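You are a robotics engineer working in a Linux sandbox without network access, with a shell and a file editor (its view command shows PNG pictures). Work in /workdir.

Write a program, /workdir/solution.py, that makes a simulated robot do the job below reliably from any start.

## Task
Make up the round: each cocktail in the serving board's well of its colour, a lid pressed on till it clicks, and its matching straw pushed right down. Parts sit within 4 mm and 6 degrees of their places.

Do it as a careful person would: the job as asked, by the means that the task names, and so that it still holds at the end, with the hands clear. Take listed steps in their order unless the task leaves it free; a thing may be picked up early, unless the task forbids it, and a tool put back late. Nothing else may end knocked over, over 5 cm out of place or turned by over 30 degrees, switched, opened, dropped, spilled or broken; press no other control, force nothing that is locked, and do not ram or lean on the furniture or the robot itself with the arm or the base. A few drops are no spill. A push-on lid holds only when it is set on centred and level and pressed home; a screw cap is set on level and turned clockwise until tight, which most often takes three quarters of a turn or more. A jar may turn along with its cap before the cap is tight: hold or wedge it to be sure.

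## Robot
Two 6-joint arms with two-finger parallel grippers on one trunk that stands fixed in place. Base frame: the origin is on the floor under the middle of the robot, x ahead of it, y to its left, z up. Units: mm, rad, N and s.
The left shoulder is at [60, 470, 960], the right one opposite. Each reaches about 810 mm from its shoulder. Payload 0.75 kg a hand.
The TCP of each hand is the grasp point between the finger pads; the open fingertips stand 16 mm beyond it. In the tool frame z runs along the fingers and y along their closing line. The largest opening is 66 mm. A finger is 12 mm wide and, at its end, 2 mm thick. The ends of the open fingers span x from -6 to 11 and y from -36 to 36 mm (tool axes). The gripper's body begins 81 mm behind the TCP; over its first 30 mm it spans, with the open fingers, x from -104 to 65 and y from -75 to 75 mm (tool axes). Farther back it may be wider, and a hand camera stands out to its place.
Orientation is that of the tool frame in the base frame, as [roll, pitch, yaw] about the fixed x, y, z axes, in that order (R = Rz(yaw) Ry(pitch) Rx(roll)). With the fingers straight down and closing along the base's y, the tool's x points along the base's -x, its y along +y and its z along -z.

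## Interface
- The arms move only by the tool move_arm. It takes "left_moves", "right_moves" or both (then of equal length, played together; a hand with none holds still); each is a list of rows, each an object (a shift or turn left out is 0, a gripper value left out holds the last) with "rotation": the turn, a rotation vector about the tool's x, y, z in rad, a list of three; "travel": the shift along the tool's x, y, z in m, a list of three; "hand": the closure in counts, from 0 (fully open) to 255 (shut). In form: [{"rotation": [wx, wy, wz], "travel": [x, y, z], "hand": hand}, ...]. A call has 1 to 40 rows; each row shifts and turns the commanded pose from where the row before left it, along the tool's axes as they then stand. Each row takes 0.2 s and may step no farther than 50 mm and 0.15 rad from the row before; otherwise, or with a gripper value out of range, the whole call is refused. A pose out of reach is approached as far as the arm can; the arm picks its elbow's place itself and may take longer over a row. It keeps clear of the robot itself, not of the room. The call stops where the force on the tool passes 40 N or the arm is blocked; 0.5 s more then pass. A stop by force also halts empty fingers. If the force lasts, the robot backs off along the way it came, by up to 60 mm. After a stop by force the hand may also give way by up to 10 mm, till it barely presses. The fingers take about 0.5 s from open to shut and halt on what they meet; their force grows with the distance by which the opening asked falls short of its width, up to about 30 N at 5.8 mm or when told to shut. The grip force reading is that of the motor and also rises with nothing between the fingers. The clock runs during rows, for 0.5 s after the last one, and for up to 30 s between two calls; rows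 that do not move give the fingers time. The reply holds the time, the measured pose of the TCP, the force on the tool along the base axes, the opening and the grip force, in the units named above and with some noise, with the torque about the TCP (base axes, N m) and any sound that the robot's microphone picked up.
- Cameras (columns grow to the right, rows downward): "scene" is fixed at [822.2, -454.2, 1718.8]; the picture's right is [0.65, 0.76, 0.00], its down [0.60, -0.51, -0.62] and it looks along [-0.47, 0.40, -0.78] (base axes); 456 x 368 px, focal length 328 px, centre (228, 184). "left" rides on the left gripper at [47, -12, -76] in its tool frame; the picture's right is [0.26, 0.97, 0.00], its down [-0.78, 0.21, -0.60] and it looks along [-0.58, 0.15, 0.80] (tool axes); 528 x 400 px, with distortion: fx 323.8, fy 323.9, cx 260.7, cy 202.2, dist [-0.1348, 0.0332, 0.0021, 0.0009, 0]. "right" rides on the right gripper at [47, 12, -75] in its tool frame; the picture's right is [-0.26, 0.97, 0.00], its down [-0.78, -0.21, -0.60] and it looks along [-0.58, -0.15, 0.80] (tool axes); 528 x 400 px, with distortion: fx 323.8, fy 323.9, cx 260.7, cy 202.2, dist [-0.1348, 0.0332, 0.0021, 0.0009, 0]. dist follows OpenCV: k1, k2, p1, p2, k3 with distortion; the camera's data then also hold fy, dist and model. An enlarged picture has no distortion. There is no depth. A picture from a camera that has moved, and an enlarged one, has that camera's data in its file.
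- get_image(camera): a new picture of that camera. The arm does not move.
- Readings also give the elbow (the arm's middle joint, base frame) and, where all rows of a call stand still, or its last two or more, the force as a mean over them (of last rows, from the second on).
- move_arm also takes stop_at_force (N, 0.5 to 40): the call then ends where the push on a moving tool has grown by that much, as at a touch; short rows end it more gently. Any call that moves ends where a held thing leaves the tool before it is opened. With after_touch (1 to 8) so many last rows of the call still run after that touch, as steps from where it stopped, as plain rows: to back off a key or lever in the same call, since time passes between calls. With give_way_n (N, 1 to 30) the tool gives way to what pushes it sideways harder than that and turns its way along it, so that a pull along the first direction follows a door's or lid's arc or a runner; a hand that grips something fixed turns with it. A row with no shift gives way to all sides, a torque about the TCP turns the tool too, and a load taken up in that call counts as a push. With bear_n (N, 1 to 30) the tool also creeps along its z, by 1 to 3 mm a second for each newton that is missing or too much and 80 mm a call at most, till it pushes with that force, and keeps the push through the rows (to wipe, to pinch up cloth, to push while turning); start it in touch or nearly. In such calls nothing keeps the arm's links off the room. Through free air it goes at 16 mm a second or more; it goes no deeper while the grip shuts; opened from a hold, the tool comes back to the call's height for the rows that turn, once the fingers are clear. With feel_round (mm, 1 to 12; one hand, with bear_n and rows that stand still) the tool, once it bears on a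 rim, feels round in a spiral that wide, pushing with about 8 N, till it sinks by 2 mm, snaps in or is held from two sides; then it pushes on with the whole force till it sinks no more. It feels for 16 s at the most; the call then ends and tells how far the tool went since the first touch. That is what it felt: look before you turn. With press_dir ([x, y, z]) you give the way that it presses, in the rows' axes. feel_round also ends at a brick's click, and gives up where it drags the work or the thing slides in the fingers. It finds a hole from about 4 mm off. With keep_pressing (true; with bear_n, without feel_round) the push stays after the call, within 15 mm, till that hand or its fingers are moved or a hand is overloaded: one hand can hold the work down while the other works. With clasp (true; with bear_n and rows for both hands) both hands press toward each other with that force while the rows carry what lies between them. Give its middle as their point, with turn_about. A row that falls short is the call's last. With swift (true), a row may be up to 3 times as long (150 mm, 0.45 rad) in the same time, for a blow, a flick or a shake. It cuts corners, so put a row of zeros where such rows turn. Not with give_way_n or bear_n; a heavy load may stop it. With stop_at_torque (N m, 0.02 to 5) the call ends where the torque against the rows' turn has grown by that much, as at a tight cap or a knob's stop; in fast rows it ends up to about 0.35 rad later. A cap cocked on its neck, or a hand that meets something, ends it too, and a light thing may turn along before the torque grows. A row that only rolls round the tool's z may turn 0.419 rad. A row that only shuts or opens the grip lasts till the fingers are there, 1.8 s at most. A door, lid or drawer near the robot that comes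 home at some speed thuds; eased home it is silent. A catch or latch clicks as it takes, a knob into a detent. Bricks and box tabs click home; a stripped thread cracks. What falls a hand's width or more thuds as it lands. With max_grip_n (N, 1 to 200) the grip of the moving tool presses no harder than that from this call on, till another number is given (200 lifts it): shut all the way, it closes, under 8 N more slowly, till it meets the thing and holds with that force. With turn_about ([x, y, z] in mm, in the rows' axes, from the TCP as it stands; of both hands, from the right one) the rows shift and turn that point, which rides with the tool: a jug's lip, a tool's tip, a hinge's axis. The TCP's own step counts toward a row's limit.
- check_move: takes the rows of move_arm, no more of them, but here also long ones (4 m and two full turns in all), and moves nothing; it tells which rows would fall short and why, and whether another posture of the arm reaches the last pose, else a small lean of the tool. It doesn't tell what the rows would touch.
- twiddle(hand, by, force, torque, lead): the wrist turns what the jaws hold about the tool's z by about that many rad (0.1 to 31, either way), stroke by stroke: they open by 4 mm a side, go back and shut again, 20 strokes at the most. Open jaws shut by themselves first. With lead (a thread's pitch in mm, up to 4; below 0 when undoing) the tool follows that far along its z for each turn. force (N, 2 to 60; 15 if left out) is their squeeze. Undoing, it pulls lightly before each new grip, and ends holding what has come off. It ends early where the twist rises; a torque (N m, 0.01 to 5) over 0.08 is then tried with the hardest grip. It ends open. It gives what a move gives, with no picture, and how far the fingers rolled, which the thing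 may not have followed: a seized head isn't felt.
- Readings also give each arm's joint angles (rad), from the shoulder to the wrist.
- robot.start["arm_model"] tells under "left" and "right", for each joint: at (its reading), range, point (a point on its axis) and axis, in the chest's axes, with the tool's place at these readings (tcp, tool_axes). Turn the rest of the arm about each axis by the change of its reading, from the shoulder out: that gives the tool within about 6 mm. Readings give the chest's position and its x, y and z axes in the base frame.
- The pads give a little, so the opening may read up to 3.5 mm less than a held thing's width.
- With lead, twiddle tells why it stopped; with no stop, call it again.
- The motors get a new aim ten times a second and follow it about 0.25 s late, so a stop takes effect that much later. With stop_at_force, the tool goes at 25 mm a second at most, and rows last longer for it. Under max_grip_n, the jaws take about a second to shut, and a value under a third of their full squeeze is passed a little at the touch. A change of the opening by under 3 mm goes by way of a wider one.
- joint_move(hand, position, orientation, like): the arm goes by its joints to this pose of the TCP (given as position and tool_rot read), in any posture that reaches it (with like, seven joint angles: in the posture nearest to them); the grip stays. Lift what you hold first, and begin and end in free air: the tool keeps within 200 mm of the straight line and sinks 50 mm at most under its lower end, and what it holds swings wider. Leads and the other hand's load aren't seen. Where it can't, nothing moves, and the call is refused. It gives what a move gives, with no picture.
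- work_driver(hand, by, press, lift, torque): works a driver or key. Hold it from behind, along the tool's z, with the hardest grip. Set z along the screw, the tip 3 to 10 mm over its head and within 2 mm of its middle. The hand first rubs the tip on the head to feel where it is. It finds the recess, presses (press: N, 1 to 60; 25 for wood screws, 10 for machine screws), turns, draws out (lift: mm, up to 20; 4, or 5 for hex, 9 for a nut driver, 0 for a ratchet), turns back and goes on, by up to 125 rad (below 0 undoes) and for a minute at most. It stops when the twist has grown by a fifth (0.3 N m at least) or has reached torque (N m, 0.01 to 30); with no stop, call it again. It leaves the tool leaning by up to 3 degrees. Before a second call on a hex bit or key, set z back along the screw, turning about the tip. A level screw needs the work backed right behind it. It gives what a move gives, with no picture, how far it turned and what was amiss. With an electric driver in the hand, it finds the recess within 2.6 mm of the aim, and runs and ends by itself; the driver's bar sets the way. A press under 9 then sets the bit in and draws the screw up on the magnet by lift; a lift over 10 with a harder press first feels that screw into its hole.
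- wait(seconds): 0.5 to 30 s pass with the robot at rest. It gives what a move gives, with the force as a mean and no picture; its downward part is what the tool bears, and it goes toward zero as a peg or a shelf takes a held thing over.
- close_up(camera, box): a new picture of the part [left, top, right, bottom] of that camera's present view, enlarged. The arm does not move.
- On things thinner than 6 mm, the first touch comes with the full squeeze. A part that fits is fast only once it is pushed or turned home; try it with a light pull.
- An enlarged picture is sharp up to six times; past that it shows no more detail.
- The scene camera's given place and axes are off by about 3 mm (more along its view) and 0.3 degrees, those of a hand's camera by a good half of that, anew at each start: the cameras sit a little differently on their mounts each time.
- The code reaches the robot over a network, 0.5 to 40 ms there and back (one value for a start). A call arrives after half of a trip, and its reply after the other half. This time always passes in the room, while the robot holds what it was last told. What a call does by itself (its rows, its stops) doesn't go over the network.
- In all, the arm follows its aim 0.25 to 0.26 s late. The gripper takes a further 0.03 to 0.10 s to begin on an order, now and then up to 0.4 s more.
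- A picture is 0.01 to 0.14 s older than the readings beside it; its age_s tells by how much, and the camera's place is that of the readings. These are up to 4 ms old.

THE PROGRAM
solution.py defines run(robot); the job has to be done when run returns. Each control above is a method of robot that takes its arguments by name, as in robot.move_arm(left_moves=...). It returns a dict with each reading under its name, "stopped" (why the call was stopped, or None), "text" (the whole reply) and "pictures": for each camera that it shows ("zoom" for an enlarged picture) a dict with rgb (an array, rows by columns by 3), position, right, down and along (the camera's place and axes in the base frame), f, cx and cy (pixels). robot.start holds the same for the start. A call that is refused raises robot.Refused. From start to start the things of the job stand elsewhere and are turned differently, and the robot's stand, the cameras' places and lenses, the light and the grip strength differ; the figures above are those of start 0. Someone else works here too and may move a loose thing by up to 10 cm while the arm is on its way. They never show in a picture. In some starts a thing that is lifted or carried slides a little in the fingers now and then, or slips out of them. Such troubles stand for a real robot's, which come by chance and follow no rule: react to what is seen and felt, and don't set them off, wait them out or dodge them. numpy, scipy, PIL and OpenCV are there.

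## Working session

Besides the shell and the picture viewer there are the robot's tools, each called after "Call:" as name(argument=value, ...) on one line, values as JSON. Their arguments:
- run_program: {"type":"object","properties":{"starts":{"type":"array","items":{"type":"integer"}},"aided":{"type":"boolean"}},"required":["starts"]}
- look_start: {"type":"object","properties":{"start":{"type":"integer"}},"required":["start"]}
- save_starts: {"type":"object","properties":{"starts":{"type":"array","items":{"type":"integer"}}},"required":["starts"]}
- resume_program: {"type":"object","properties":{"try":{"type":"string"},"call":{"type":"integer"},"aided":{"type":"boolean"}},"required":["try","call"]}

Start 0 reads:
clock: 0.0
left_position: [348.7, 272.1, 1067.9]
left_tool_rot: [3.133, -0.012, -3.141]
left_ft_force: [0.0, -0.5, -0.1]
left_moment: [-0.03, -0.02, 0.01]
left_finger_gap: 65.9
left_grip_force: 0.1
left_joint angles: [0.6, -0.023, 0.0, 1.573, 0.002, 1.607, 0.599]
left_elbow: [103.9, 440.0, 1261.1]
right_position: [283.7, -53.0, 1065.9]
right_tool_rot: [-3.126, -0.009, -3.137]
right_ft_force: [0.0, -0.7, -0.4]
right_moment: [-0.02, 0.0, -0.02]
right_finger_gap: 65.9
right_grip_force: 0.1
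right_joint angles: [1.079, 0.447, 0.0, 0.922, 0.0, 1.792, 1.073]
right_elbow: [147.0, -308.9, 1205.1]
chest position: [0.0, 0.1, 959.9]
chest axes: [[1.0, -0.0002, 0.0], [0.0002, 1.0, 0.0], [0.0, 0.0, 1.0]]
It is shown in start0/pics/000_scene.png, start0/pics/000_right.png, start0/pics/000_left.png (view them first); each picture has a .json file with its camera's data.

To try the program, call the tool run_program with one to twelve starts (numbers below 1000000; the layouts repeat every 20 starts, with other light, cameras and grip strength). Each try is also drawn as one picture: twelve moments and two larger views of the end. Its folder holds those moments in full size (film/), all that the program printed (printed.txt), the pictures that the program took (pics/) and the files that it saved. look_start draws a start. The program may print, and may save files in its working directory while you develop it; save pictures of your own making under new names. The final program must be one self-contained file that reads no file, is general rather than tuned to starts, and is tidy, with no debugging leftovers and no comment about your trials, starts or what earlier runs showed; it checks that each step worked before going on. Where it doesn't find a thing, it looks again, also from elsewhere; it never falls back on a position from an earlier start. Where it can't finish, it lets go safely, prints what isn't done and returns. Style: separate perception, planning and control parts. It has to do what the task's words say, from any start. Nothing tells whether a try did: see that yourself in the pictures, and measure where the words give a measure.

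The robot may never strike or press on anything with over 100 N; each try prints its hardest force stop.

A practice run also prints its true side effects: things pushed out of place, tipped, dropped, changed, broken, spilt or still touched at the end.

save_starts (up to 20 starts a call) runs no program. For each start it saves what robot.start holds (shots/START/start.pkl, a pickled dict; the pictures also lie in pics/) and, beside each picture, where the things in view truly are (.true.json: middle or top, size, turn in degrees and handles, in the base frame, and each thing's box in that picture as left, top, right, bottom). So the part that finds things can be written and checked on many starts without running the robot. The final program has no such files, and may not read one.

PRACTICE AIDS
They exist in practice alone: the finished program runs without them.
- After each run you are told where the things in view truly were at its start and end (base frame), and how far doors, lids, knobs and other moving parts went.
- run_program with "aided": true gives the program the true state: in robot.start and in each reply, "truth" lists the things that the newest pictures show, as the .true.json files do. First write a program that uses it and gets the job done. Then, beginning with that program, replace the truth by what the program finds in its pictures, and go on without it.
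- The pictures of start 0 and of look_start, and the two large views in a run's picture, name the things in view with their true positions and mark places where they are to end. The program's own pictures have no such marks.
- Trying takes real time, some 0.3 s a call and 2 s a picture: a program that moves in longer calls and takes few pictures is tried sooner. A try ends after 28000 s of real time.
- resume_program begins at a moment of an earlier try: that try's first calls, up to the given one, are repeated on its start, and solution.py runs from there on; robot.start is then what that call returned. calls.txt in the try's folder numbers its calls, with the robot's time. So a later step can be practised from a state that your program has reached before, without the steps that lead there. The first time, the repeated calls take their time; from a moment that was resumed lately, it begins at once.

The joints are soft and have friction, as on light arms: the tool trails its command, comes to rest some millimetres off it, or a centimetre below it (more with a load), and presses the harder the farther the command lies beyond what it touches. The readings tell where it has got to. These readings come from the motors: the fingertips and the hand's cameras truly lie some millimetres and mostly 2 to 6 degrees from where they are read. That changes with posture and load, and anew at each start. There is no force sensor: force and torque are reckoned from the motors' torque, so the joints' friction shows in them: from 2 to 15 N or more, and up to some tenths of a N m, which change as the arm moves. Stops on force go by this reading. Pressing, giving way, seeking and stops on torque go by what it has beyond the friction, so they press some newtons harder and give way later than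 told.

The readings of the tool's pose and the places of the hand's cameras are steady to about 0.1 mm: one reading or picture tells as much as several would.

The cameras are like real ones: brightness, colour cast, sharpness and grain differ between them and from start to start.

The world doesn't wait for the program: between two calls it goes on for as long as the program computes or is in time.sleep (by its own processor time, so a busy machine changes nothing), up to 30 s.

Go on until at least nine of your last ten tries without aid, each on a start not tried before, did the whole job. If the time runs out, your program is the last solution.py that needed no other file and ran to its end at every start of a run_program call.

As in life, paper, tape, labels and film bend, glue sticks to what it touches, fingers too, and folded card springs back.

```bash
cd /workdir; ls -laR . | head -50; cat start0/pics/*.json; nproc; free -g; python3 -c "import cv2, scipy, numpy; print(cv2.__version__, scipy.__version__, numpy.__version__)"
```

```text
.:
total 16
drwxr-xr-x  4 agent agent 4096 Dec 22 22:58 .
drwxr-xr-x 22 root  root  4096 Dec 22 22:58 ..
drwxr-xr-x  2 agent agent 4096 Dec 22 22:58 pics
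drwxr-xr-x  3 agent agent 4096 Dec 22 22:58 start0

./pics:
total 8
drwxr-xr-x 2 agent agent 4096 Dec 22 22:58 .
drwxr-xr-x 4 agent agent 4096 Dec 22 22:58 ..

./start0:
total 12
drwxr-xr-x 3 agent agent 4096 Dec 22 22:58 .
drwxr-xr-x 4 agent agent 4096 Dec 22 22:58 ..
drwxr-xr-x 2 agent agent 4096 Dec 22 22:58 pics

./start0/pics:
total 868
drwxr-xr-x 2 agent agent   4096 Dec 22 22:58 .
drwxr-xr-x 3 agent agent   4096 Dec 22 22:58 ..
-rw-r--r-- 1 agent agent    273 Jan  1  1970 000_left.json
-rw-r--r-- 1 agent agent 287405 Jan  1  1970 000_left.png
-rw-r--r-- 1 agent agent    276 Jan  1  1970 000_right.json
-rw-r--r-- 1 agent agent 278853 Jan  1  1970 000_right.png
-rw-r--r-- 1 agent agent    194 Jan  1  1970 000_scene.json
-rw-r--r-- 1 agent agent 294785 Jan  1  1970 000_scene.png
{"position": [302.4, 259.6, 1143.6], "right": [-0.2538, 0.9673, 0.0101], "down": [0.7836, 0.1995, 0.5884], "along": [0.5671, 0.1572, -0.8086], "f": 323.8, "cx": 260.7, "cy": 202.2, "fy": 323.9, "dist": [-0.1348, 0.0332, 0.0021, 0.0009, 0], "model": "radial", "age_s": 0.09}{"position": [237.4, -39.0, 1141.8], "right": [0.2528, 0.9673, -0.0178], "down": [0.7809, -0.1931, 0.5941], "along": [0.5713, -0.1641, -0.8042], "f": 323.8, "cx": 260.7, "cy": 202.2, "fy": 323.9, "dist": [-0.1348, 0.0332, 0.0021, 0.0009, 0], "model": "radial", "age_s": 0.121}{"position": [822.2, -454.2, 1718.8], "right": [0.6452, 0.764, 0.0], "down": [0.5989, -0.5057, -0.621], "along": [-0.4744, 0.4007, -0.7838], "f": 328.0, "cx": 228.0, "cy": 184.0, "age_s": 0.089}2
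               total        used        free      shared  buff/cache   available
Mem:               3           0           3           0           0           3
Swap:              0           0           0
4.12.0 1.16.1 2.3.5
```

View /workdir/start0/pics/000_scene.png

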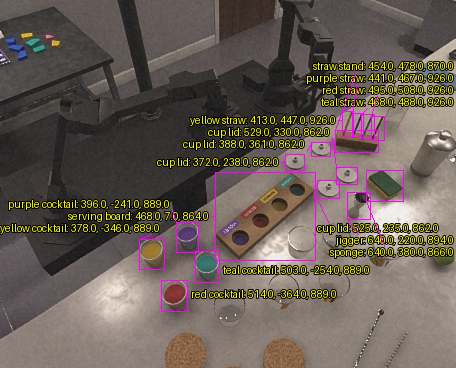

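View /workdir/start0/pics/000_left.png

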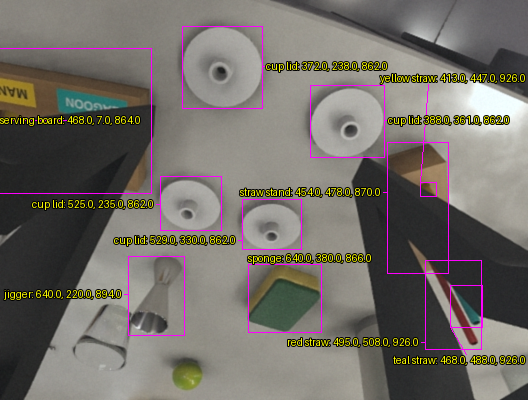

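View /workdir/start0/pics/000_right.png

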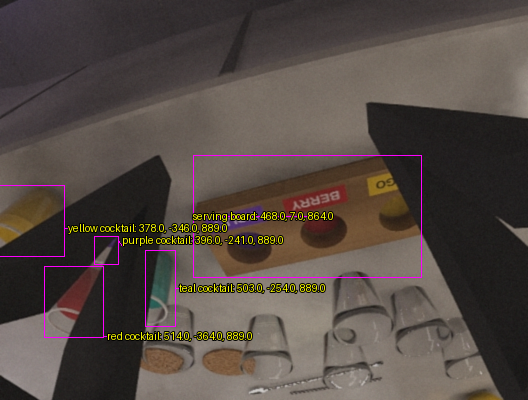

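Call:
save_starts(starts=[0,1,2,3,4,5,6,7,8,9,10,11,12,13,14,15,16,17,18,19])

```text
shots/0: start.pkl, pics/000_scene.true.json, pics/000_right.true.json, pics/000_left.true.json
shots/1: start.pkl, pics/000_scene.true.json, pics/000_right.true.json, pics/000_left.true.json
shots/2: start.pkl, pics/000_scene.true.json, pics/000_right.true.json, pics/000_left.true.json
shots/3: start.pkl, pics/000_scene.true.json, pics/000_right.true.json, pics/000_left.true.json
shots/4: start.pkl, pics/000_scene.true.json, pics/000_right.true.json, pics/000_left.true.json
shots/5: start.pkl, pics/000_scene.true.json, pics/000_right.true.json, pics/000_left.true.json
shots/6: start.pkl, pics/000_scene.true.json, pics/000_right.true.json, pics/000_left.true.json
shots/7: start.pkl, pics/000_scene.true.json, pics/000_right.true.json, pics/000_left.true.json
shots/8: start.pkl, pics/000_scene.true.json, pics/000_right.true.json, pics/000_left.true.json
shots/9: start.pkl, pics/000_scene.true.json, pics/000_right.true.json, pics/000_left.true.json
shots/10: start.pkl, pics/000_scene.true.json, pics/000_right.true.json, pics/000_left.true.json
shots/11: start.pkl, pics/000_scene.true.json, pics/000_right.true.json, pics/000_left.true.json
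shots/12: start.pkl, pics/000_scene.true.json, pics/000_right.true.json, pics/000_left.true.json
shots/13: start.pkl, pics/000_scene.true.json, pics/000_right.true.json, pics/000_left.true.json
shots/14: start.pkl, pics/000_scene.true.json, pics/000_right.true.json, pics/000_left.true.json
shots/15: start.pkl, pics/000_scene.true.json, pics/000_right.true.json, pics/000_left.true.json
shots/16: start.pkl, pics/000_scene.true.json, pics/000_right.true.json, pics/000_left.true.json
shots/17: start.pkl, pics/000_scene.true.json, pics/000_right.true.json, pics/000_left.true.json
shots/18: start.pkl, pics/000_scene.true.json, pics/000_right.true.json, pics/000_left.true.json
shots/19: start.pkl, pics/000_scene.true.json, pics/000_right.true.json, pics/000_left.true.json
```

Call:
look_start(start=1)

```text
clock: 0.0
left_position: [306.9, 176.1, 1067.4]
left_tool_rot: [3.13, -0.009, 3.14]
left_ft_force: [0.1, 0.1, 0.2]
left_moment: [0.04, 0.02, 0.0]
left_finger_gap: 66.0
left_grip_force: 0.0
left_joint angles: [0.873, 0.093, 0.0, 1.431, 0.0, 1.634, 0.869]
left_elbow: [115.9, 403.0, 1253.0]
right_position: [273.8, -90.9, 1067.0]
right_tool_rot: [-3.128, -0.005, -3.138]
right_ft_force: [-0.3, 0.2, -0.4]
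right_moment: [0.0, 0.0, -0.02]
right_finger_gap: 66.0
right_grip_force: 0.0
right_joint angles: [1.058, 0.281, 0.0, 1.175, -0.002, 1.702, 1.054]
right_elbow: [129.1, -348.0, 1231.9]
chest position: [0.1, 0.0, 960.0]
chest axes: [[1.0, -0.0002, 0.0], [0.0002, 1.0, 0.0], [0.0, 0.0, 1.0]]
pictures: runs/002_start1/pics/000_scene.png, runs/002_start1/pics/000_right.png, runs/002_start1/pics/000_left.png
```

```bash
cd /workdir; cat shots/0/pics/000_scene.true.json | python3 -m json.tool --compact; echo; python3 -c "
import pickle
d=pickle.load(open('shots/0/start.pkl','rb'))
for k,v in d.items():
    if k=='pictures':
        for c,p in v.items(): print(c,{a:(b if a!='rgb' else b.shape) for a,b in p.items()})
    else: print(repr(k),v)
"; ls shots/0 shots/0/pics
```

```text
{"time_s":0.0,"things":[{"name":"serving board","centre":[468.0,7.0,864.0],"size":[344.0,100.0,28.0],"yaw":-87.0,"tilt":0,"foot_top_z":[850.0,878.0],"box":[215,172,315,260]},{"name":"teal cocktail","centre":[503.0,-254.0,889.0],"size":[60.0,60.0,78.0],"yaw":7.0,"tilt":0,"foot_top_z":[850.0,928.0],"box":[195,251,219,282]},{"name":"teal straw","centre":[468.0,488.0,926.0],"size":[8.0,8.0,140.0],"yaw":-53.0,"tilt":0,"foot_top_z":[856.0,996.0],"box":[361,114,374,139]},{"name":"yellow cocktail","centre":[378.0,-346.0,889.0],"size":[60.0,60.0,78.0],"yaw":-48.0,"tilt":0,"foot_top_z":[850.0,928.0],"box":[139,239,164,269]},{"name":"yellow straw","centre":[413.0,447.0,926.0],"size":[8.0,8.0,140.0],"yaw":-53.0,"tilt":0,"foot_top_z":[856.0,996.0],"box":[342,111,353,136]},{"name":"red cocktail","centre":[514.0,-364.0,889.0],"size":[60.0,60.0,78.0],"yaw":-159.0,"tilt":0,"foot_top_z":[850.0,928.0],"box":[161,280,187,311]},{"name":"red straw","centre":[495.0,508.0,926.0],"size":[8.0,8.0,140.0],"yaw":-53.0,"tilt":0,"foot_top_z":[856.0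,996.0],"box":[371,116,384,140]},{"name":"purple cocktail","centre":[396.0,-241.0,889.0],"size":[60.0,60.0,78.0],"yaw":33.0,"tilt":0,"foot_top_z":[850.0,928.0],"box":[176,222,198,252]},{"name":"purple straw","centre":[441.0,467.0,926.0],"size":[8.0,8.0,140.0],"yaw":-53.0,"tilt":0,"foot_top_z":[856.0,996.0],"box":[352,113,363,137]},{"name":"cup lid","centre":[372.0,238.0,862.0],"size":[68.0,68.0,24.0],"yaw":-78.0,"tilt":0,"foot_top_z":[850.0,874.0],"box":[285,154,304,170]},{"name":"cup lid","centre":[388.0,361.0,862.0],"size":[68.0,68.0,24.0],"yaw":-96.0,"tilt":0,"foot_top_z":[850.0,874.0],"box":[311,142,330,156]},{"name":"cup lid","centre":[525.0,235.0,862.0],"size":[68.0,68.0,24.0],"yaw":84.0,"tilt":0,"foot_top_z":[850.0,874.0],"box":[317,180,339,198]},{"name":"cup lid","centre":[529.0,330.0,862.0],"size":[68.0,68.0,24.0],"yaw":104.0,"tilt":0,"foot_top_z":[850.0,874.0],"box":[336,167,357,184]},{"name":"straw stand","centre":[454.0,478.0,870.0],"size":[144.0,44.0,40.0],"yaw":37.0,"tilt":0,"foot_top_z":[850.0,890.0],"box":[335,130,378,152]},{"name":"jigger","centre":[640.0,220.0,894.0],"size":[44.0,42.0,88.0],"yaw":-90.0,"tilt":0,"foot_top_z":[850.0,938.0],"box":[347,192,370,219]},{"name":"sponge","centre":[640.0,380.0,866.0],"corners":[[689.0,402.0,853.0],[601.0,417.0,853.0],[591.0,358.0,867.0],[679.0,343.0,879.0]],"top_z":882.0,"box":[366,170,403,201]}]}

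'stopped' None
'text' clock: 0.0
left_position: [348.7, 272.1, 1067.9]
left_tool_rot: [3.133, -0.012, -3.141]
left_ft_force: [0.0, -0.5, -0.1]
left_moment: [-0.03, -0.02, 0.01]
left_finger_gap: 65.9
left_grip_force: 0.1
left_joint angles: [0.6, -0.023, 0.0, 1.573, 0.002, 1.607, 0.599]
left_elbow: [103.9, 440.0, 1261.1]
right_position: [283.7, -53.0, 1065.9]
right_tool_rot: [-3.126, -0.009, -3.137]
right_ft_force: [0.0, -0.7, -0.4]
right_moment: [-0.02, 0.0, -0.02]
right_finger_gap: 65.9
right_grip_force: 0.1
right_joint angles: [1.079, 0.447, 0.0, 0.922, 0.0, 1.792, 1.073]
right_elbow: [147.0, -308.9, 1205.1]
chest position: [0.0, 0.1, 959.9]
chest axes: [[1.0, -0.0002, 0.0], [0.0002, 1.0, 0.0], [0.0, 0.0, 1.0]]
'clock' 0.0
'left_position' [348.7, 272.1, 1067.9]
'left_tool_rot' [3.133, -0.012, -3.141]
'left_ft_force' [0.0, -0.5, -0.1]
'left_moment' [-0.03, -0.02, 0.01]
'left_finger_gap' 65.9
'left_grip_force' 0.1
'left_joint angles' [0.6, -0.023, 0.0, 1.573, 0.002, 1.607, 0.599]
'left_elbow' [103.9, 440.0, 1261.1]
'right_position' [283.7, -53.0, 1065.9]
'right_tool_rot' [-3.126, -0.009, -3.137]
'right_ft_force' [0.0, -0.7, -0.4]
'right_moment' [-0.02, 0.0, -0.02]
'right_finger_gap' 65.9
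'right_grip_force' 0.1
'right_joint angles' [1.079, 0.447, 0.0, 0.922, 0.0, 1.792, 1.073]
'right_elbow' [147.0, -308.9, 1205.1]
'chest position' [0.0, 0.1, 959.9]
'chest axes' [[1.0, -0.0002, 0.0], [0.0002, 1.0, 0.0], [0.0, 0.0, 1.0]]
scene {'position': array([ 822.2, -454.2, 1718.8]), 'right': array([0.6452, 0.764 , 0.    ]), 'down': array([ 0.5989, -0.5057, -0.621 ]), 'along': array([-0.4744,  0.4007, -0.7838]), 'f': 328.0, 'cx': 228.0, 'cy': 184.0, 'age_s': 0.089, 'rgb': (368, 456, 3)}
right {'position': array([ 237.4,  -39. , 1141.8]), 'right': array([ 0.2528,  0.9673, -0.0178]), 'down': array([ 0.7809, -0.1931,  0.5941]), 'along': array([ 0.5713, -0.1641, -0.8042]), 'f': 323.8, 'cx': 260.7, 'cy': 202.2, 'fy': 323.9, 'dist': array([-0.1348,  0.0332,  0.0021,  0.0009,  0.    ]), 'model': 'radial', 'age_s': 0.121, 'rgb': (400, 528, 3)}
left {'position': array([ 302.4,  259.6, 1143.6]), 'right': array([-0.2538,  0.9673,  0.0101]), 'down': array([0.7836, 0.1995, 0.5884]), 'along': array([ 0.5671,  0.1572, -0.8086]), 'f': 323.8, 'cx': 260.7, 'cy': 202.2, 'fy': 323.9, 'dist': array([-0.1348,  0.0332,  0.0021,  0.0009,  0.    ]), 'model': 'radial', 'age_s': 0.09, 'rgb': (400, 528, 3)}
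'arm_model' {'left': {'at': [0.60022, -0.02199, 0.0, 1.57219, 0.00105, 1.60727, 0.59865], 'range': [[-3.05433, 3.05433], [-1.81514, 1.22173], [0.0, 0.0], [0.03491, 3.10669], [-3.05433, 3.05433], [-1.8326, 2.19911], [-3.05433, 3.05433]], 'point': [[60.0, 470.0, -48.0], [60.0, 470.0, 0.0], [60.0, 470.0, 0.0], [103.7, 440.1, 301.2], [268.7, 327.2, 305.4], [351.2, 270.7, 307.4], [349.8, 271.6, 202.7]], 'axis': [[0.0, 0.0, -1.0], [0.5648, 0.8252, 0.0], [0.0, 0.0, 0.0], [0.5648, 0.8252, 0.0], [-0.8251, 0.5647, -0.0207], [0.5648, 0.8252, -0.001], [0.0137, -0.0082, 0.9999]], 'slides': [False, False, False, False, False, False, False], 'tcp': [348.6, 272.3, 107.7], 'tool_axes': [[-0.9999, 0.0006, 0.0129], [0.0007, 1.0, 0.0082], [-0.0129, 0.0082, -0.9999]]}, 'right': {'at': [1.07826, 0.44593, 0.0, 0.92136, 0.00052, 1.79176, 1.07268], 'range': [[-3.05433, 3.05433], [-1.81514, 1.22173], [0.0, 0.0], [0.03491, 3.10669], [-3.05433, 3.05433], [-1.8326, 2.19911], [-3.05433, 3.05433]], 'point': [[60.0, -470.0, -48.1], [60.0, -470.0, 0.0], [60.0, -470.0, 0.0], [146.6, -308.6, 245.0], [239.2, -136.0, 285.4], [285.5, -49.7, 305.6], [284.6, -51.3, 200.9]], 'axis': [[0.0, 0.0, 1.0], [-0.8812, 0.4728, 0.0], [0.0, 0.0, 0.0], [-0.8812, 0.4728, 0.0], [0.4631, 0.863, 0.2021], [-0.8812, 0.4727, 0.0005], [-0.0087, -0.0152, -0.9998]], 'slides': [False, False, False, False, False, False, False], 'tcp': [283.8, -52.8, 105.9], 'tool_axes': [[-1.0, -0.0049, 0.008], [-0.005, 0.9999, -0.0152], [-0.0079, -0.0152, -0.9999]]}}
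shots/0:
pics
start.pkl

shots/0/pics:
000_left.json
000_left.png
000_left.true.json
000_right.json
000_right.png
000_right.true.json
000_scene.json
000_scene.png
000_scene.true.json
```

View /workdir/runs/002_start1/pics/000_scene.png

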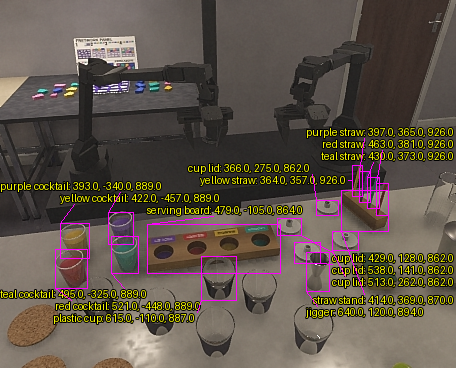

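```bash
cd /workdir; mkdir -p dev view; cat > dev/m.py <<'E'
import pickle, json, numpy as np, cv2
ims=[]
for s in range(20):
    d=pickle.load(open(f'shots/{s}/start.pkl','rb'))
    im=d['pictures']['scene']['rgb'].copy()
    cv2.putText(im,str(s),(5,20),0,0.7,(255,255,0),2)
    ims.append(im)
    p=d['pictures']['scene']
    print(s,p['position'],p['along'],p['f'],im.shape,d['left_position'],d['right_position'],d['chest position'], d['arm_model']['left']['point'][1])
    T=json.load(open(f'shots/{s}/pics/000_scene.true.json'))['things']
    print('   ',' | '.join(f"{t['name'].replace('cocktail','c').replace('straw','s')} {[int(v) for v in t['centre']]}"+(f" y{t.get('yaw')}" if 'board' in t['name'] or 'stand' in t['name'] else '') for t in T))
for k in range(0,20,10):
    rows=[np.hstack([cv2.resize(i,(456,368)) for i in (ims[k:k+10]+[ims[0]*0]*2)[r*4:r*4+4]]) for r in range(3)]
    cv2.imwrite(f'view/m{k}.png',np.vstack(rows)[...,::-1])
E
python3 dev/m.py
```

```text
0 [ 822.2 -454.2 1718.8] [-0.4744  0.4007 -0.7838] 328.0 (368, 456, 3) [348.7, 272.1, 1067.9] [283.7, -53.0, 1065.9] [0.0, 0.1, 959.9] [60.0, 470.0, 0.0]
    serving board [468, 7, 864] y-87.0 | teal c [503, -254, 889] | teal s [468, 488, 926] | yellow c [378, -346, 889] | yellow s [413, 447, 926] | red c [514, -364, 889] | red s [495, 508, 926] | purple c [396, -241, 889] | purple s [441, 467, 926] | cup lid [372, 238, 862] | cup lid [388, 361, 862] | cup lid [525, 235, 862] | cup lid [529, 330, 862] | s stand [454, 478, 870] y37.0 | jigger [640, 220, 894] | sponge [640, 380, 866]
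1 [1153.2 -192.7 1528.3] [-0.8123  0.1549 -0.5624] 348.0 (368, 456, 3) [306.9, 176.1, 1067.4] [273.8, -90.9, 1067.0] [0.1, 0.0, 960.0] [60.0, 470.0, 0.0]
    serving board [479, -105, 864] y-91.0 | teal c [495, -325, 889] | teal s [430, 373, 926] | yellow c [422, -457, 889] | yellow s [364, 357, 926] | red c [521, -448, 889] | red s [463, 381, 926] | purple c [393, -340, 889] | purple s [397, 365, 926] | cup lid [429, 128, 862] | cup lid [366, 275, 862] | cup lid [538, 141, 862] | cup lid [513, 262, 862] | s stand [414, 369, 870] y14.0 | jigger [640, 120, 894] | plastic cup [615, -110, 887]
2 [ 744.3 -445.7 1758.7] [-0.4515  0.4032 -0.796 ] 368.6 (368, 456, 3) [269.2, 370.1, 1172.6] [395.4, -469.9, 1035.4] [0.0, -0.1, 960.0] [60.0, 470.0, 0.0]
    serving board [382, 56, 864] y-89.0 | teal c [409, -196, 889] | teal s [354, 523, 926] | yellow c [317, -272, 889] | yellow s [289, 505, 926] | red c [385, -413, 889] | red s [387, 532, 926] | purple c [277, -173, 889] | purple s [322, 514, 926] | cup lid [284, 291, 862] | cup lid [277, 414, 862] | cup lid [419, 281, 862] | cup lid [422, 420, 862] | coaster [530, -370, 853] | plastic cup [525, -230, 887] | s stand [338, 518, 870] y16.0
3 [ 654.6  687.2 1637.7] [-0.342  -0.6001 -0.7231] 371.3 (368, 456, 3) [388.2, 378.8, 1115.4] [286.2, -36.6, 1066.0] [-0.0, -0.1, 960.1] [60.0, 470.0, 0.0]
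    serving board [440, 14, 864] y-90.0 | teal c [453, -219, 889] | teal s [429, 475, 926] | yellow c [363, -324, 889] | yellow s [361, 480, 926] | red c [451, -427, 889] | red s [463, 472, 926] | purple c [332, -219, 889] | purple s [395, 478, 926] | cup lid [316, 216, 862] | cup lid [346, 360, 862] | cup lid [471, 253, 862] | cup lid [465, 362, 862] | s stand [412, 476, 870] y-4.0 | shaker lid [630, 550, 1004] | sponge [590, 380, 866]
4 [ 914.2  604.  1484.5] [-0.5847 -0.595  -0.5515] 446.7 (368, 456, 3) [284.9, 210.0, 1133.4] [281.4, -61.5, 1066.1] [0.1, 0.0, 959.9] [60.0, 470.0, 0.0]
    serving board [467, -49, 864] y-97.0 | teal c [463, -281, 889] | teal s [464, 395, 926] | yellow c [389, -409, 889] | yellow s [397, 402, 926] | red c [508, -384, 889] | red s [498, 392, 926] | purple c [367, -307, 889] | purple s [430, 399, 926] | cup lid [392, 186, 862] | cup lid [389, 297, 862] | cup lid [559, 199, 862] | cup lid [510, 297, 862] | s stand [447, 397, 870] y-6.0 | plastic cup [615, -60, 887] | jigger [640, 170, 894]
5 [ 872.3  215.4 1891.3] [-0.4952 -0.2106 -0.8429] 370.3 (368, 456, 3) [261.0, 125.7, 1102.0] [355.1, -681.4, 1057.5] [-0.1, 0.1, 960.0] [60.0, 470.0, 0.0]
    serving board [477, -46, 864] y-90.0 | teal c [524, -276, 889] | teal s [473, 435, 926] | yellow c [430, -497, 889] | yellow s [405, 431, 926] | red c [520, -372, 889] | red s [507, 438, 926] | purple c [380, -305, 889] | purple s [439, 433, 926] | cup lid [395, 200, 862] | cup lid [395, 339, 862] | cup lid [520, 183, 862] | cup lid [510, 311, 862] | coaster [630, -470, 853] | s stand [456, 434, 870] y4.0 | jigger [640, 170, 894]
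6 [1031.9 -185.9 1536.1] [-0.7988  0.1905 -0.5706] 346.8 (368, 456, 3) [350.6, 227.9, 1068.0] [282.0, -60.5, 1067.1] [0.0, 0.0, 960.0] [60.0, 470.0, 0.0]
    serving board [379, -36, 864] y-91.0 | teal c [372, -264, 889] | teal s [343, 426, 926] | yellow c [269, -324, 889] | yellow s [277, 442, 926] | red c [356, -424, 889] | red s [376, 418, 926] | purple c [267, -231, 889] | purple s [310, 434, 926] | cup lid [296, 203, 862] | cup lid [296, 330, 862] | cup lid [435, 204, 862] | cup lid [400, 301, 862] | jigger [540, 170, 894] | s stand [327, 430, 870] y-14.0 | sponge [540, 330, 866]
7 [ 893.4 -625.3 1531.7] [-0.6292  0.5351 -0.5637] 366.1 (368, 456, 3) [290.2, 203.0, 1140.5] [285.9, -37.7, 1066.6] [-0.2, -0.1, 960.1] [60.0, 470.0, 0.0]
    serving board [394, 11, 864] y-90.0 | teal c [515, -176, 889] | teal s [419, 442, 926] | yellow c [340, -393, 889] | yellow s [360, 477, 926] | red c [453, -311, 889] | red s [448, 425, 926] | purple c [349, -217, 889] | purple s [390, 460, 926] | cup lid [408, 242, 862] | cup lid [362, 341, 862] | cup lid [510, 250, 862] | cup lid [451, 346, 862] | plastic cup [565, -10, 887] | s stand [404, 451, 870] y-31.0 | plastic cup [620, 70, 887]
8 [ 752.2  578.4 2065. ] [-0.3432 -0.4295 -0.8353] 505.5 (368, 456, 3) [339.9, 243.3, 1095.1] [288.0, -21.1, 1065.6] [-0.1, 0.1, 959.9] [60.0, 470.0, 0.0]
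    serving board [391, -58, 864] y-88.0 | teal c [412, -279, 889] | teal s [320, 421, 926] | yellow c [276, -326, 889] | yellow s [253, 411, 926] | red c [389, -413, 889] | red s [354, 426, 926] | purple c [280, -146, 889] | purple s [286, 416, 926] | cup lid [281, 200, 862] | cup lid [286, 334, 862] | cup lid [380, 181, 862] | cup lid [374, 301, 862] | s stand [303, 418, 870] y9.0 | plastic cup [515, -60, 887] | jigger [540, 170, 894]
9 [ 844.9  454.9 1670.7] [-0.5423 -0.4205 -0.7273] 395.7 (368, 456, 3) [337.2, 247.6, 1101.4] [280.4, -67.8, 1066.7] [-0.2, -0.0, 960.0] [60.0, 470.0, 0.0]
    serving board [441, 26, 864] y-90.0 | teal c [463, -244, 889] | teal s [430, 440, 926] | yellow c [368, -389, 889] | yellow s [363, 425, 926] | red c [462, -390, 889] | red s [463, 448, 926] | purple c [360, -283, 889] | purple s [397, 433, 926] | cup lid [313, 24, 862] | cup lid [357, 346, 862] | cup lid [332, 210, 862] | cup lid [468, 344, 862] | s stand [413, 437, 870] y13.0 | jigger [590, 220, 894] | plastic cup [565, -10, 887]
10 [ 632.8 -538.9 1754.6] [-0.2338  0.5192 -0.822 ] 327.0 (368, 456, 3) [395.0, 305.4, 1067.7] [284.9, -47.0, 1091.4] [0.0, 0.1, 959.8] [60.0, 470.0, 0.0]
    serving board [436, -44, 864] y-90.0 | teal c [446, -298, 889] | teal s [486, 411, 926] | yellow c [318, -325, 889] | yellow s [418, 414, 926] | red c [444, -395, 889] | red s [520, 409, 926] | purple c [329, -194, 889] | purple s [452, 412, 926] | cup lid [341, 219, 862] | cup lid [334, 328, 862] | cup lid [458, 197, 862] | cup lid [467, 302, 862] | s stand [469, 412, 870] y-2.0 | sponge [590, 330, 866] | jigger [590, 170, 894]
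11 [ 664.3 -584.5 1718.9] [-0.4344  0.4453 -0.783 ] 344.5 (368, 456, 3) [311.6, 168.0, 1102.1] [271.7, -98.3, 1103.2] [-0.0, 0.1, 960.0] [60.0, 470.0, 0.0]
    serving board [383, -51, 864] y-88.0 | teal c [415, -281, 889] | teal s [362, 419, 926] | yellow c [319, -463, 889] | yellow s [296, 435, 926] | red c [414, -452, 889] | red s [395, 411, 926] | purple c [296, -332, 889] | purple s [329, 427, 926] | cup lid [277, 72, 862] | cup lid [297, 257, 862] | cup lid [456, 203, 862] | cup lid [429, 323, 862] | jigger [540, 170, 894] | plastic cup [515, -60, 887] | s stand [346, 423, 870] y-13.0
12 [1180.5 -332.6 1635.8] [-0.7616  0.2281 -0.6066] 298.6 (368, 456, 3) [353.3, 222.2, 1067.9] [370.8, -658.0, 1057.3] [-0.1, -0.0, 959.9] [60.0, 470.0, 0.0]
    serving board [473, 1, 864] y-87.0 | teal c [523, -242, 889] | teal s [497, 467, 926] | yellow c [429, -463, 889] | yellow s [431, 482, 926] | red c [523, -356, 889] | red s [530, 459, 926] | purple c [397, -229, 889] | purple s [464, 475, 926] | cup lid [376, 227, 862] | cup lid [382, 329, 862] | cup lid [542, 242, 862] | cup lid [513, 355, 862] | s stand [481, 471, 870] y-13.0 | jigger [640, 220, 894] | sponge [640, 380, 866]
13 [ 814.7  456.7 1670.8] [-0.5355 -0.4523 -0.7132] 409.5 (368, 456, 3) [301.2, 185.8, 1132.7] [281.2, -65.3, 1067.0] [0.0, -0.1, 960.0] [60.0, 470.0, 0.0]
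    serving board [375, -40, 864] y-90.0 | teal c [415, -297, 889] | teal s [344, 409, 926] | yellow c [283, -375, 889] | yellow s [280, 431, 926] | red c [427, -484, 889] | red s [376, 398, 926] | purple c [279, -276, 889] | purple s [312, 420, 926] | cup lid [297, 183, 862] | cup lid [291, 316, 862] | cup lid [407, 193, 862] | cup lid [392, 312, 862] | plastic cup [515, -60, 887] | jigger [540, 170, 894] | s stand [328, 415, 870] y-19.0
14 [ 649.9  610.8 1528.9] [-0.3769 -0.6878 -0.6204] 395.2 (368, 456, 3) [270.4, 103.0, 1067.4] [316.2, -157.6, 1067.1] [0.2, 0.0, 960.2] [60.0, 470.0, 0.0]
    serving board [416, -135, 864] y-93.0 | teal c [439, -384, 889] | teal s [454, 297, 926] | yellow c [347, -499, 889] | yellow s [389, 316, 926] | red c [462, -544, 889] | red s [487, 288, 926] | purple c [325, -390, 889] | purple s [422, 307, 926] | cup lid [335, 108, 862] | cup lid [320, 199, 862] | cup lid [444, 102, 862] | cup lid [456, 198, 862] | plastic cup [565, -160, 887] | s stand [438, 302, 870] y-16.0 | plastic cup [620, -80, 887]
15 [  648.  -1084.9  1704.5] [-0.3425  0.7558 -0.5582] 505.5 (368, 456, 3) [283.1, 211.8, 1143.8] [284.0, -50.6, 1066.3] [-0.2, -0.0, 959.9] [60.0, 470.0, 0.0]
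    serving board [354, -53, 864] y-96.0 | teal c [388, -295, 889] | teal s [391, 442, 926] | yellow c [316, -426, 889] | yellow s [331, 409, 926] | red c [418, -413, 889] | red s [421, 458, 926] | purple c [288, -306, 889] | purple s [361, 426, 926] | cup lid [279, 178, 862] | cup lid [321, 324, 862] | cup lid [378, 188, 862] | cup lid [420, 284, 862] | plastic cup [515, -60, 887] | plastic cup [570, 20, 887] | s stand [376, 434, 870] y28.0
16 [ 710.2 -465.9 1781.4] [-0.4372  0.4651 -0.7698] 390.6 (368, 456, 3) [299.8, 291.8, 1165.0] [395.4, -469.3, 1035.4] [0.1, -0.1, 960.1] [60.0, 470.0, 0.0]
    serving board [383, 64, 864] y-87.0 | teal c [358, -221, 889] | teal s [413, 498, 926] | yellow c [270, -228, 889] | yellow s [345, 488, 926] | red c [308, -364, 889] | red s [446, 503, 926] | purple c [270, -139, 889] | purple s [379, 493, 926] | cup lid [272, 259, 862] | cup lid [293, 395, 862] | cup lid [370, 294, 862] | cup lid [426, 400, 862] | coaster [530, -370, 853] | plastic cup [525, -230, 887] | coaster [660, -330, 853]
17 [ 708.7  530.9 2081.1] [-0.3345 -0.4411 -0.8328] 478.1 (368, 456, 3) [313.4, 163.4, 1066.9] [319.5, -150.4, 1067.9] [0.1, -0.1, 960.0] [60.0, 470.0, 0.0]
    serving board [375, -90, 864] y-90.0 | teal c [417, -369, 889] | teal s [391, 324, 926] | yellow c [302, -563, 889] | yellow s [323, 322, 926] | red c [411, -469, 889] | red s [425, 324, 926] | purple c [301, -340, 889] | purple s [357, 323, 926] | cup lid [310, 145, 862] | cup lid [295, 241, 862] | cup lid [444, 152, 862] | cup lid [401, 246, 862] | s stand [374, 323, 870] y1.0 | plastic cup [515, -110, 887] | jigger [540, 120, 894]
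18 [ 927.9  960.9 1725.7] [-0.5031 -0.6601 -0.5578] 505.5 (368, 456, 3) [284.0, 211.7, 1146.4] [285.8, -40.4, 1066.3] [-0.1, -0.0, 960.1] [60.0, 470.0, 0.0]
    serving board [336, 6, 864] y-97.0 | teal c [468, -152, 889] | teal s [328, 468, 926] | yellow c [266, -425, 889] | yellow s [269, 436, 926] | red c [395, -337, 889] | red s [358, 485, 926] | purple c [284, -241, 889] | purple s [298, 452, 926] | cup lid [300, 246, 862] | cup lid [296, 354, 862] | cup lid [404, 241, 862] | cup lid [397, 342, 862] | plastic cup [515, -10, 887] | plastic cup [570, 70, 887] | plastic cup [580, -150, 887]
19 [ 791.2  548.2 1516.2] [-0.5843 -0.5631 -0.5843] 406.1 (368, 456, 3) [268.0, 110.0, 1096.6] [319.8, -148.9, 1067.1] [0.0, -0.1, 960.0] [60.0, 470.0, 0.0]
    serving board [371, -98, 864] y-87.0 | teal c [422, -330, 889] | teal s [328, 367, 926] | yellow c [290, -512, 889] | yellow s [261, 381, 926] | red c [386, -512, 889] | red s [361, 361, 926] | purple c [329, -376, 889] | purple s [294, 374, 926] | cup lid [279, 148, 862] | cup lid [298, 254, 862] | cup lid [424, 141, 862] | cup lid [421, 257, 862] | plastic cup [515, -110, 887] | plastic cup [580, -250, 887] | plastic cup [570, -30, 887]
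```

View /workdir/view/m0.png

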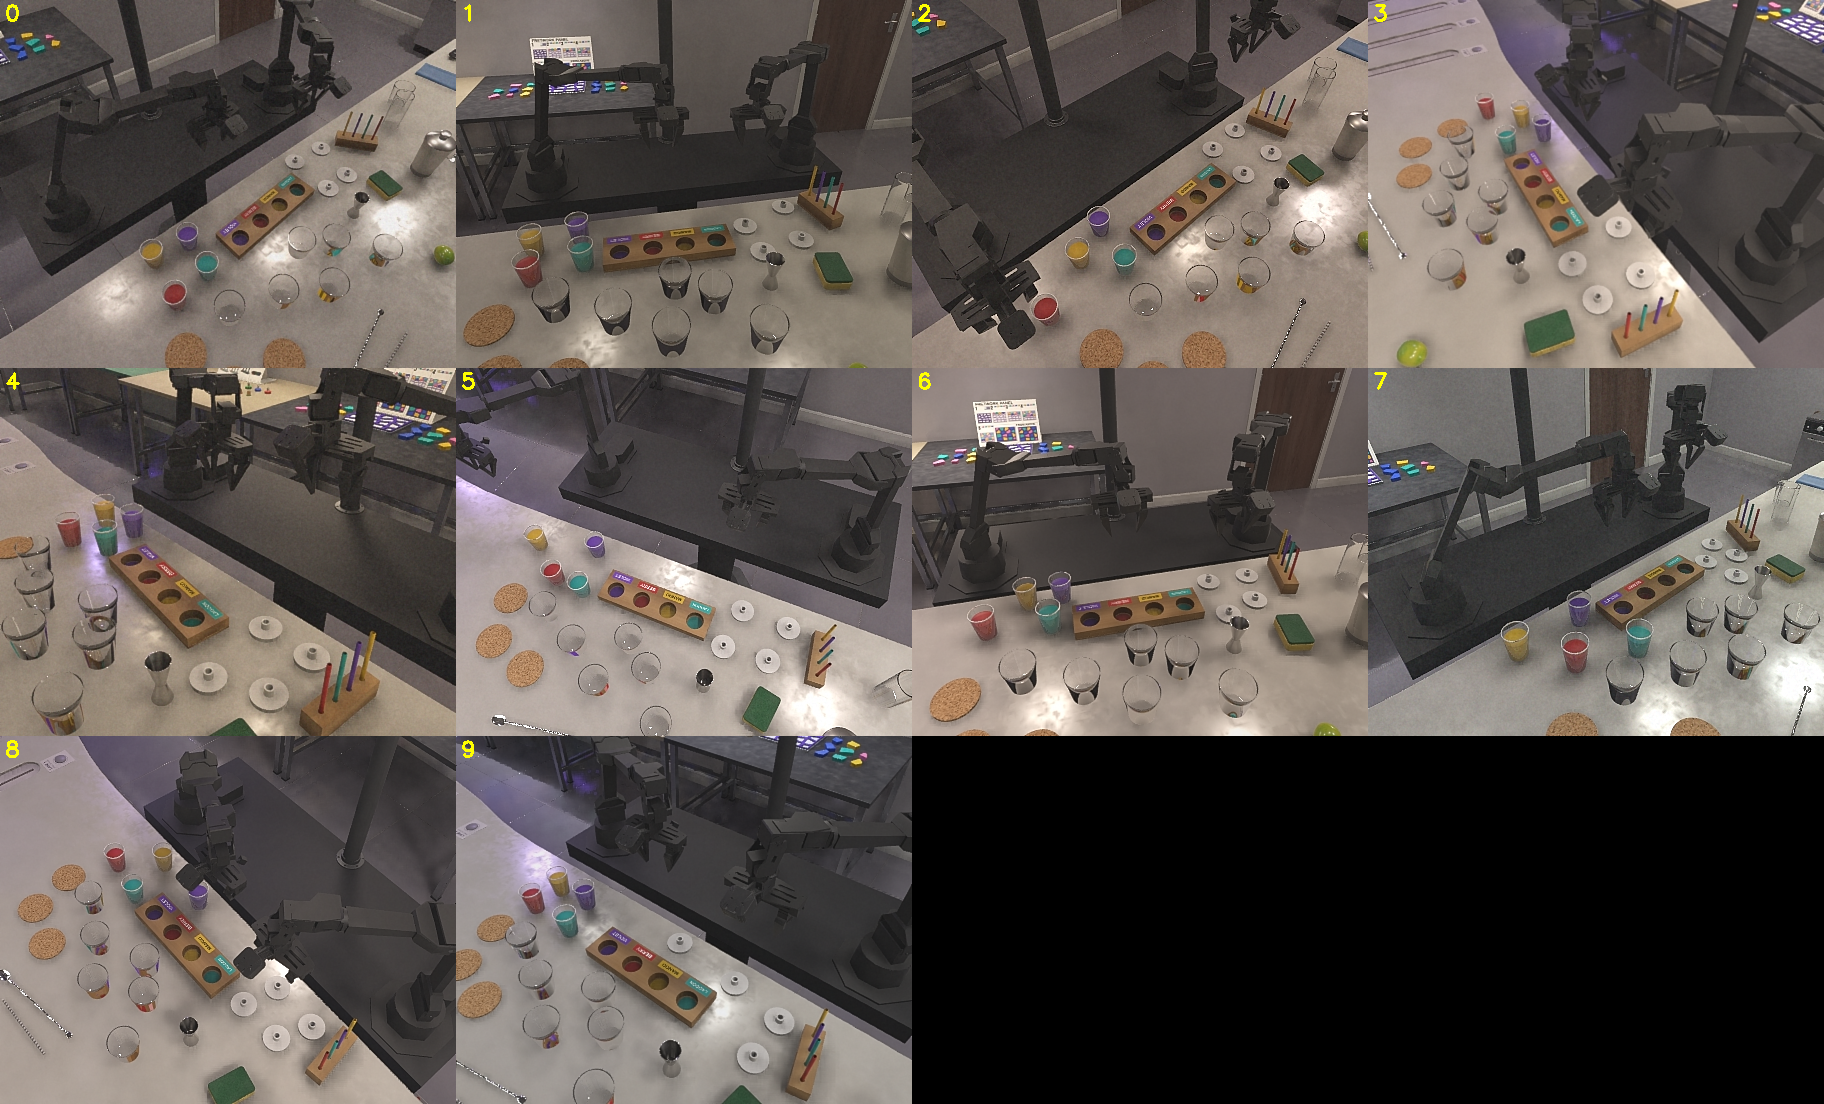

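View /workdir/view/m10.png

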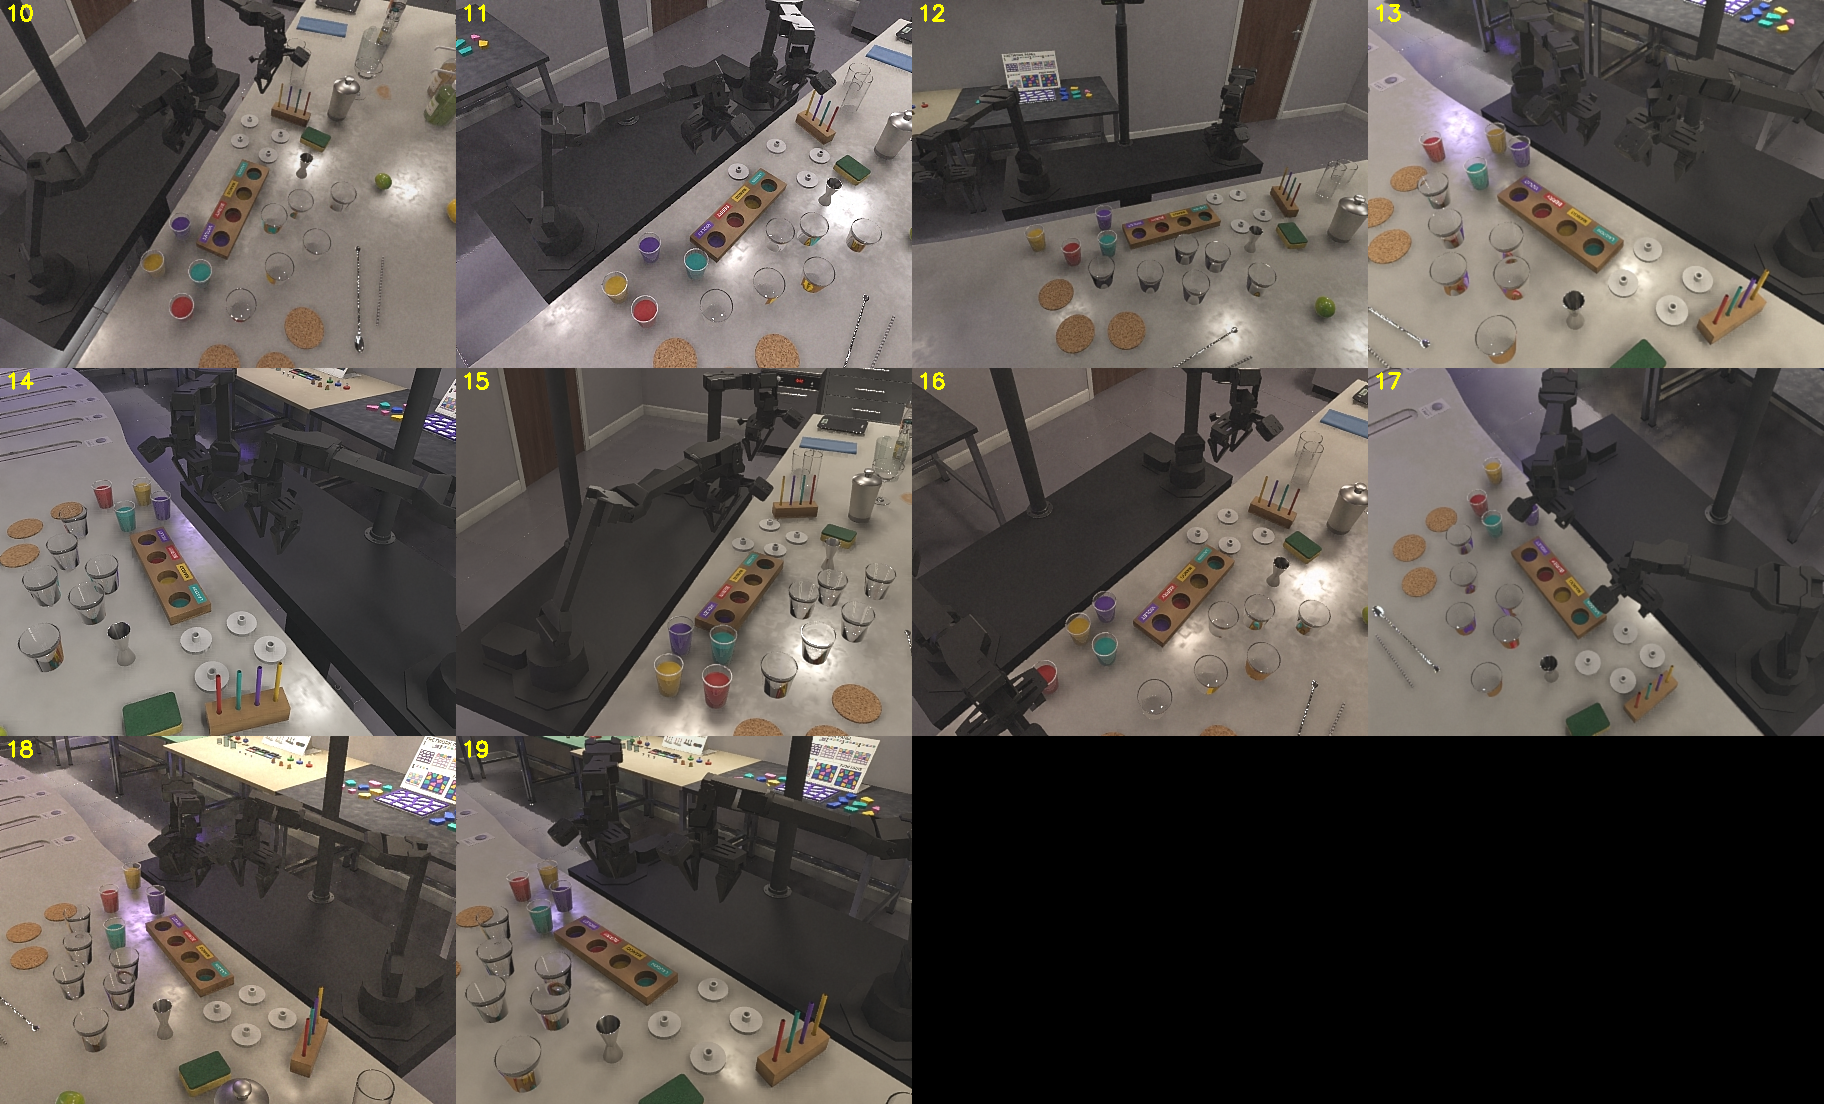

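```bash
cd /workdir; cat > solution.py <<'E'
import numpy as np
def proj(p,X):
    d=np.array(X,float)-p['position']
    z=d@p['along']
    return p['cx']+p['f']*(d@p['right'])/z,p['cy']+p['f']*(d@p['down'])/z
def run(robot):
    s=robot.start
    print(s.keys()); print(s['truth'])
    p=s['pictures']['scene']
    seen=set()
    for t in s['truth']:
        n=t['name']
        if n in ('serving board','straw stand','red cocktail','cup lid','purple cocktail') and n not in seen:
            seen.add(n)
            u,v=proj(p,t['centre'])
            w={'serving board':75,'straw stand':45}.get(n,25)
            r=robot.close_up(camera='scene',box=[u-w,v-w*.8,u+w,v+w*.8])
            z=r['pictures']['zoom']
            print(n,{k:(v if k!='rgb' else v.shape) for k,v in z.items()}, r['text'])
    print(r.keys())
E
```

```text
(no output)
```

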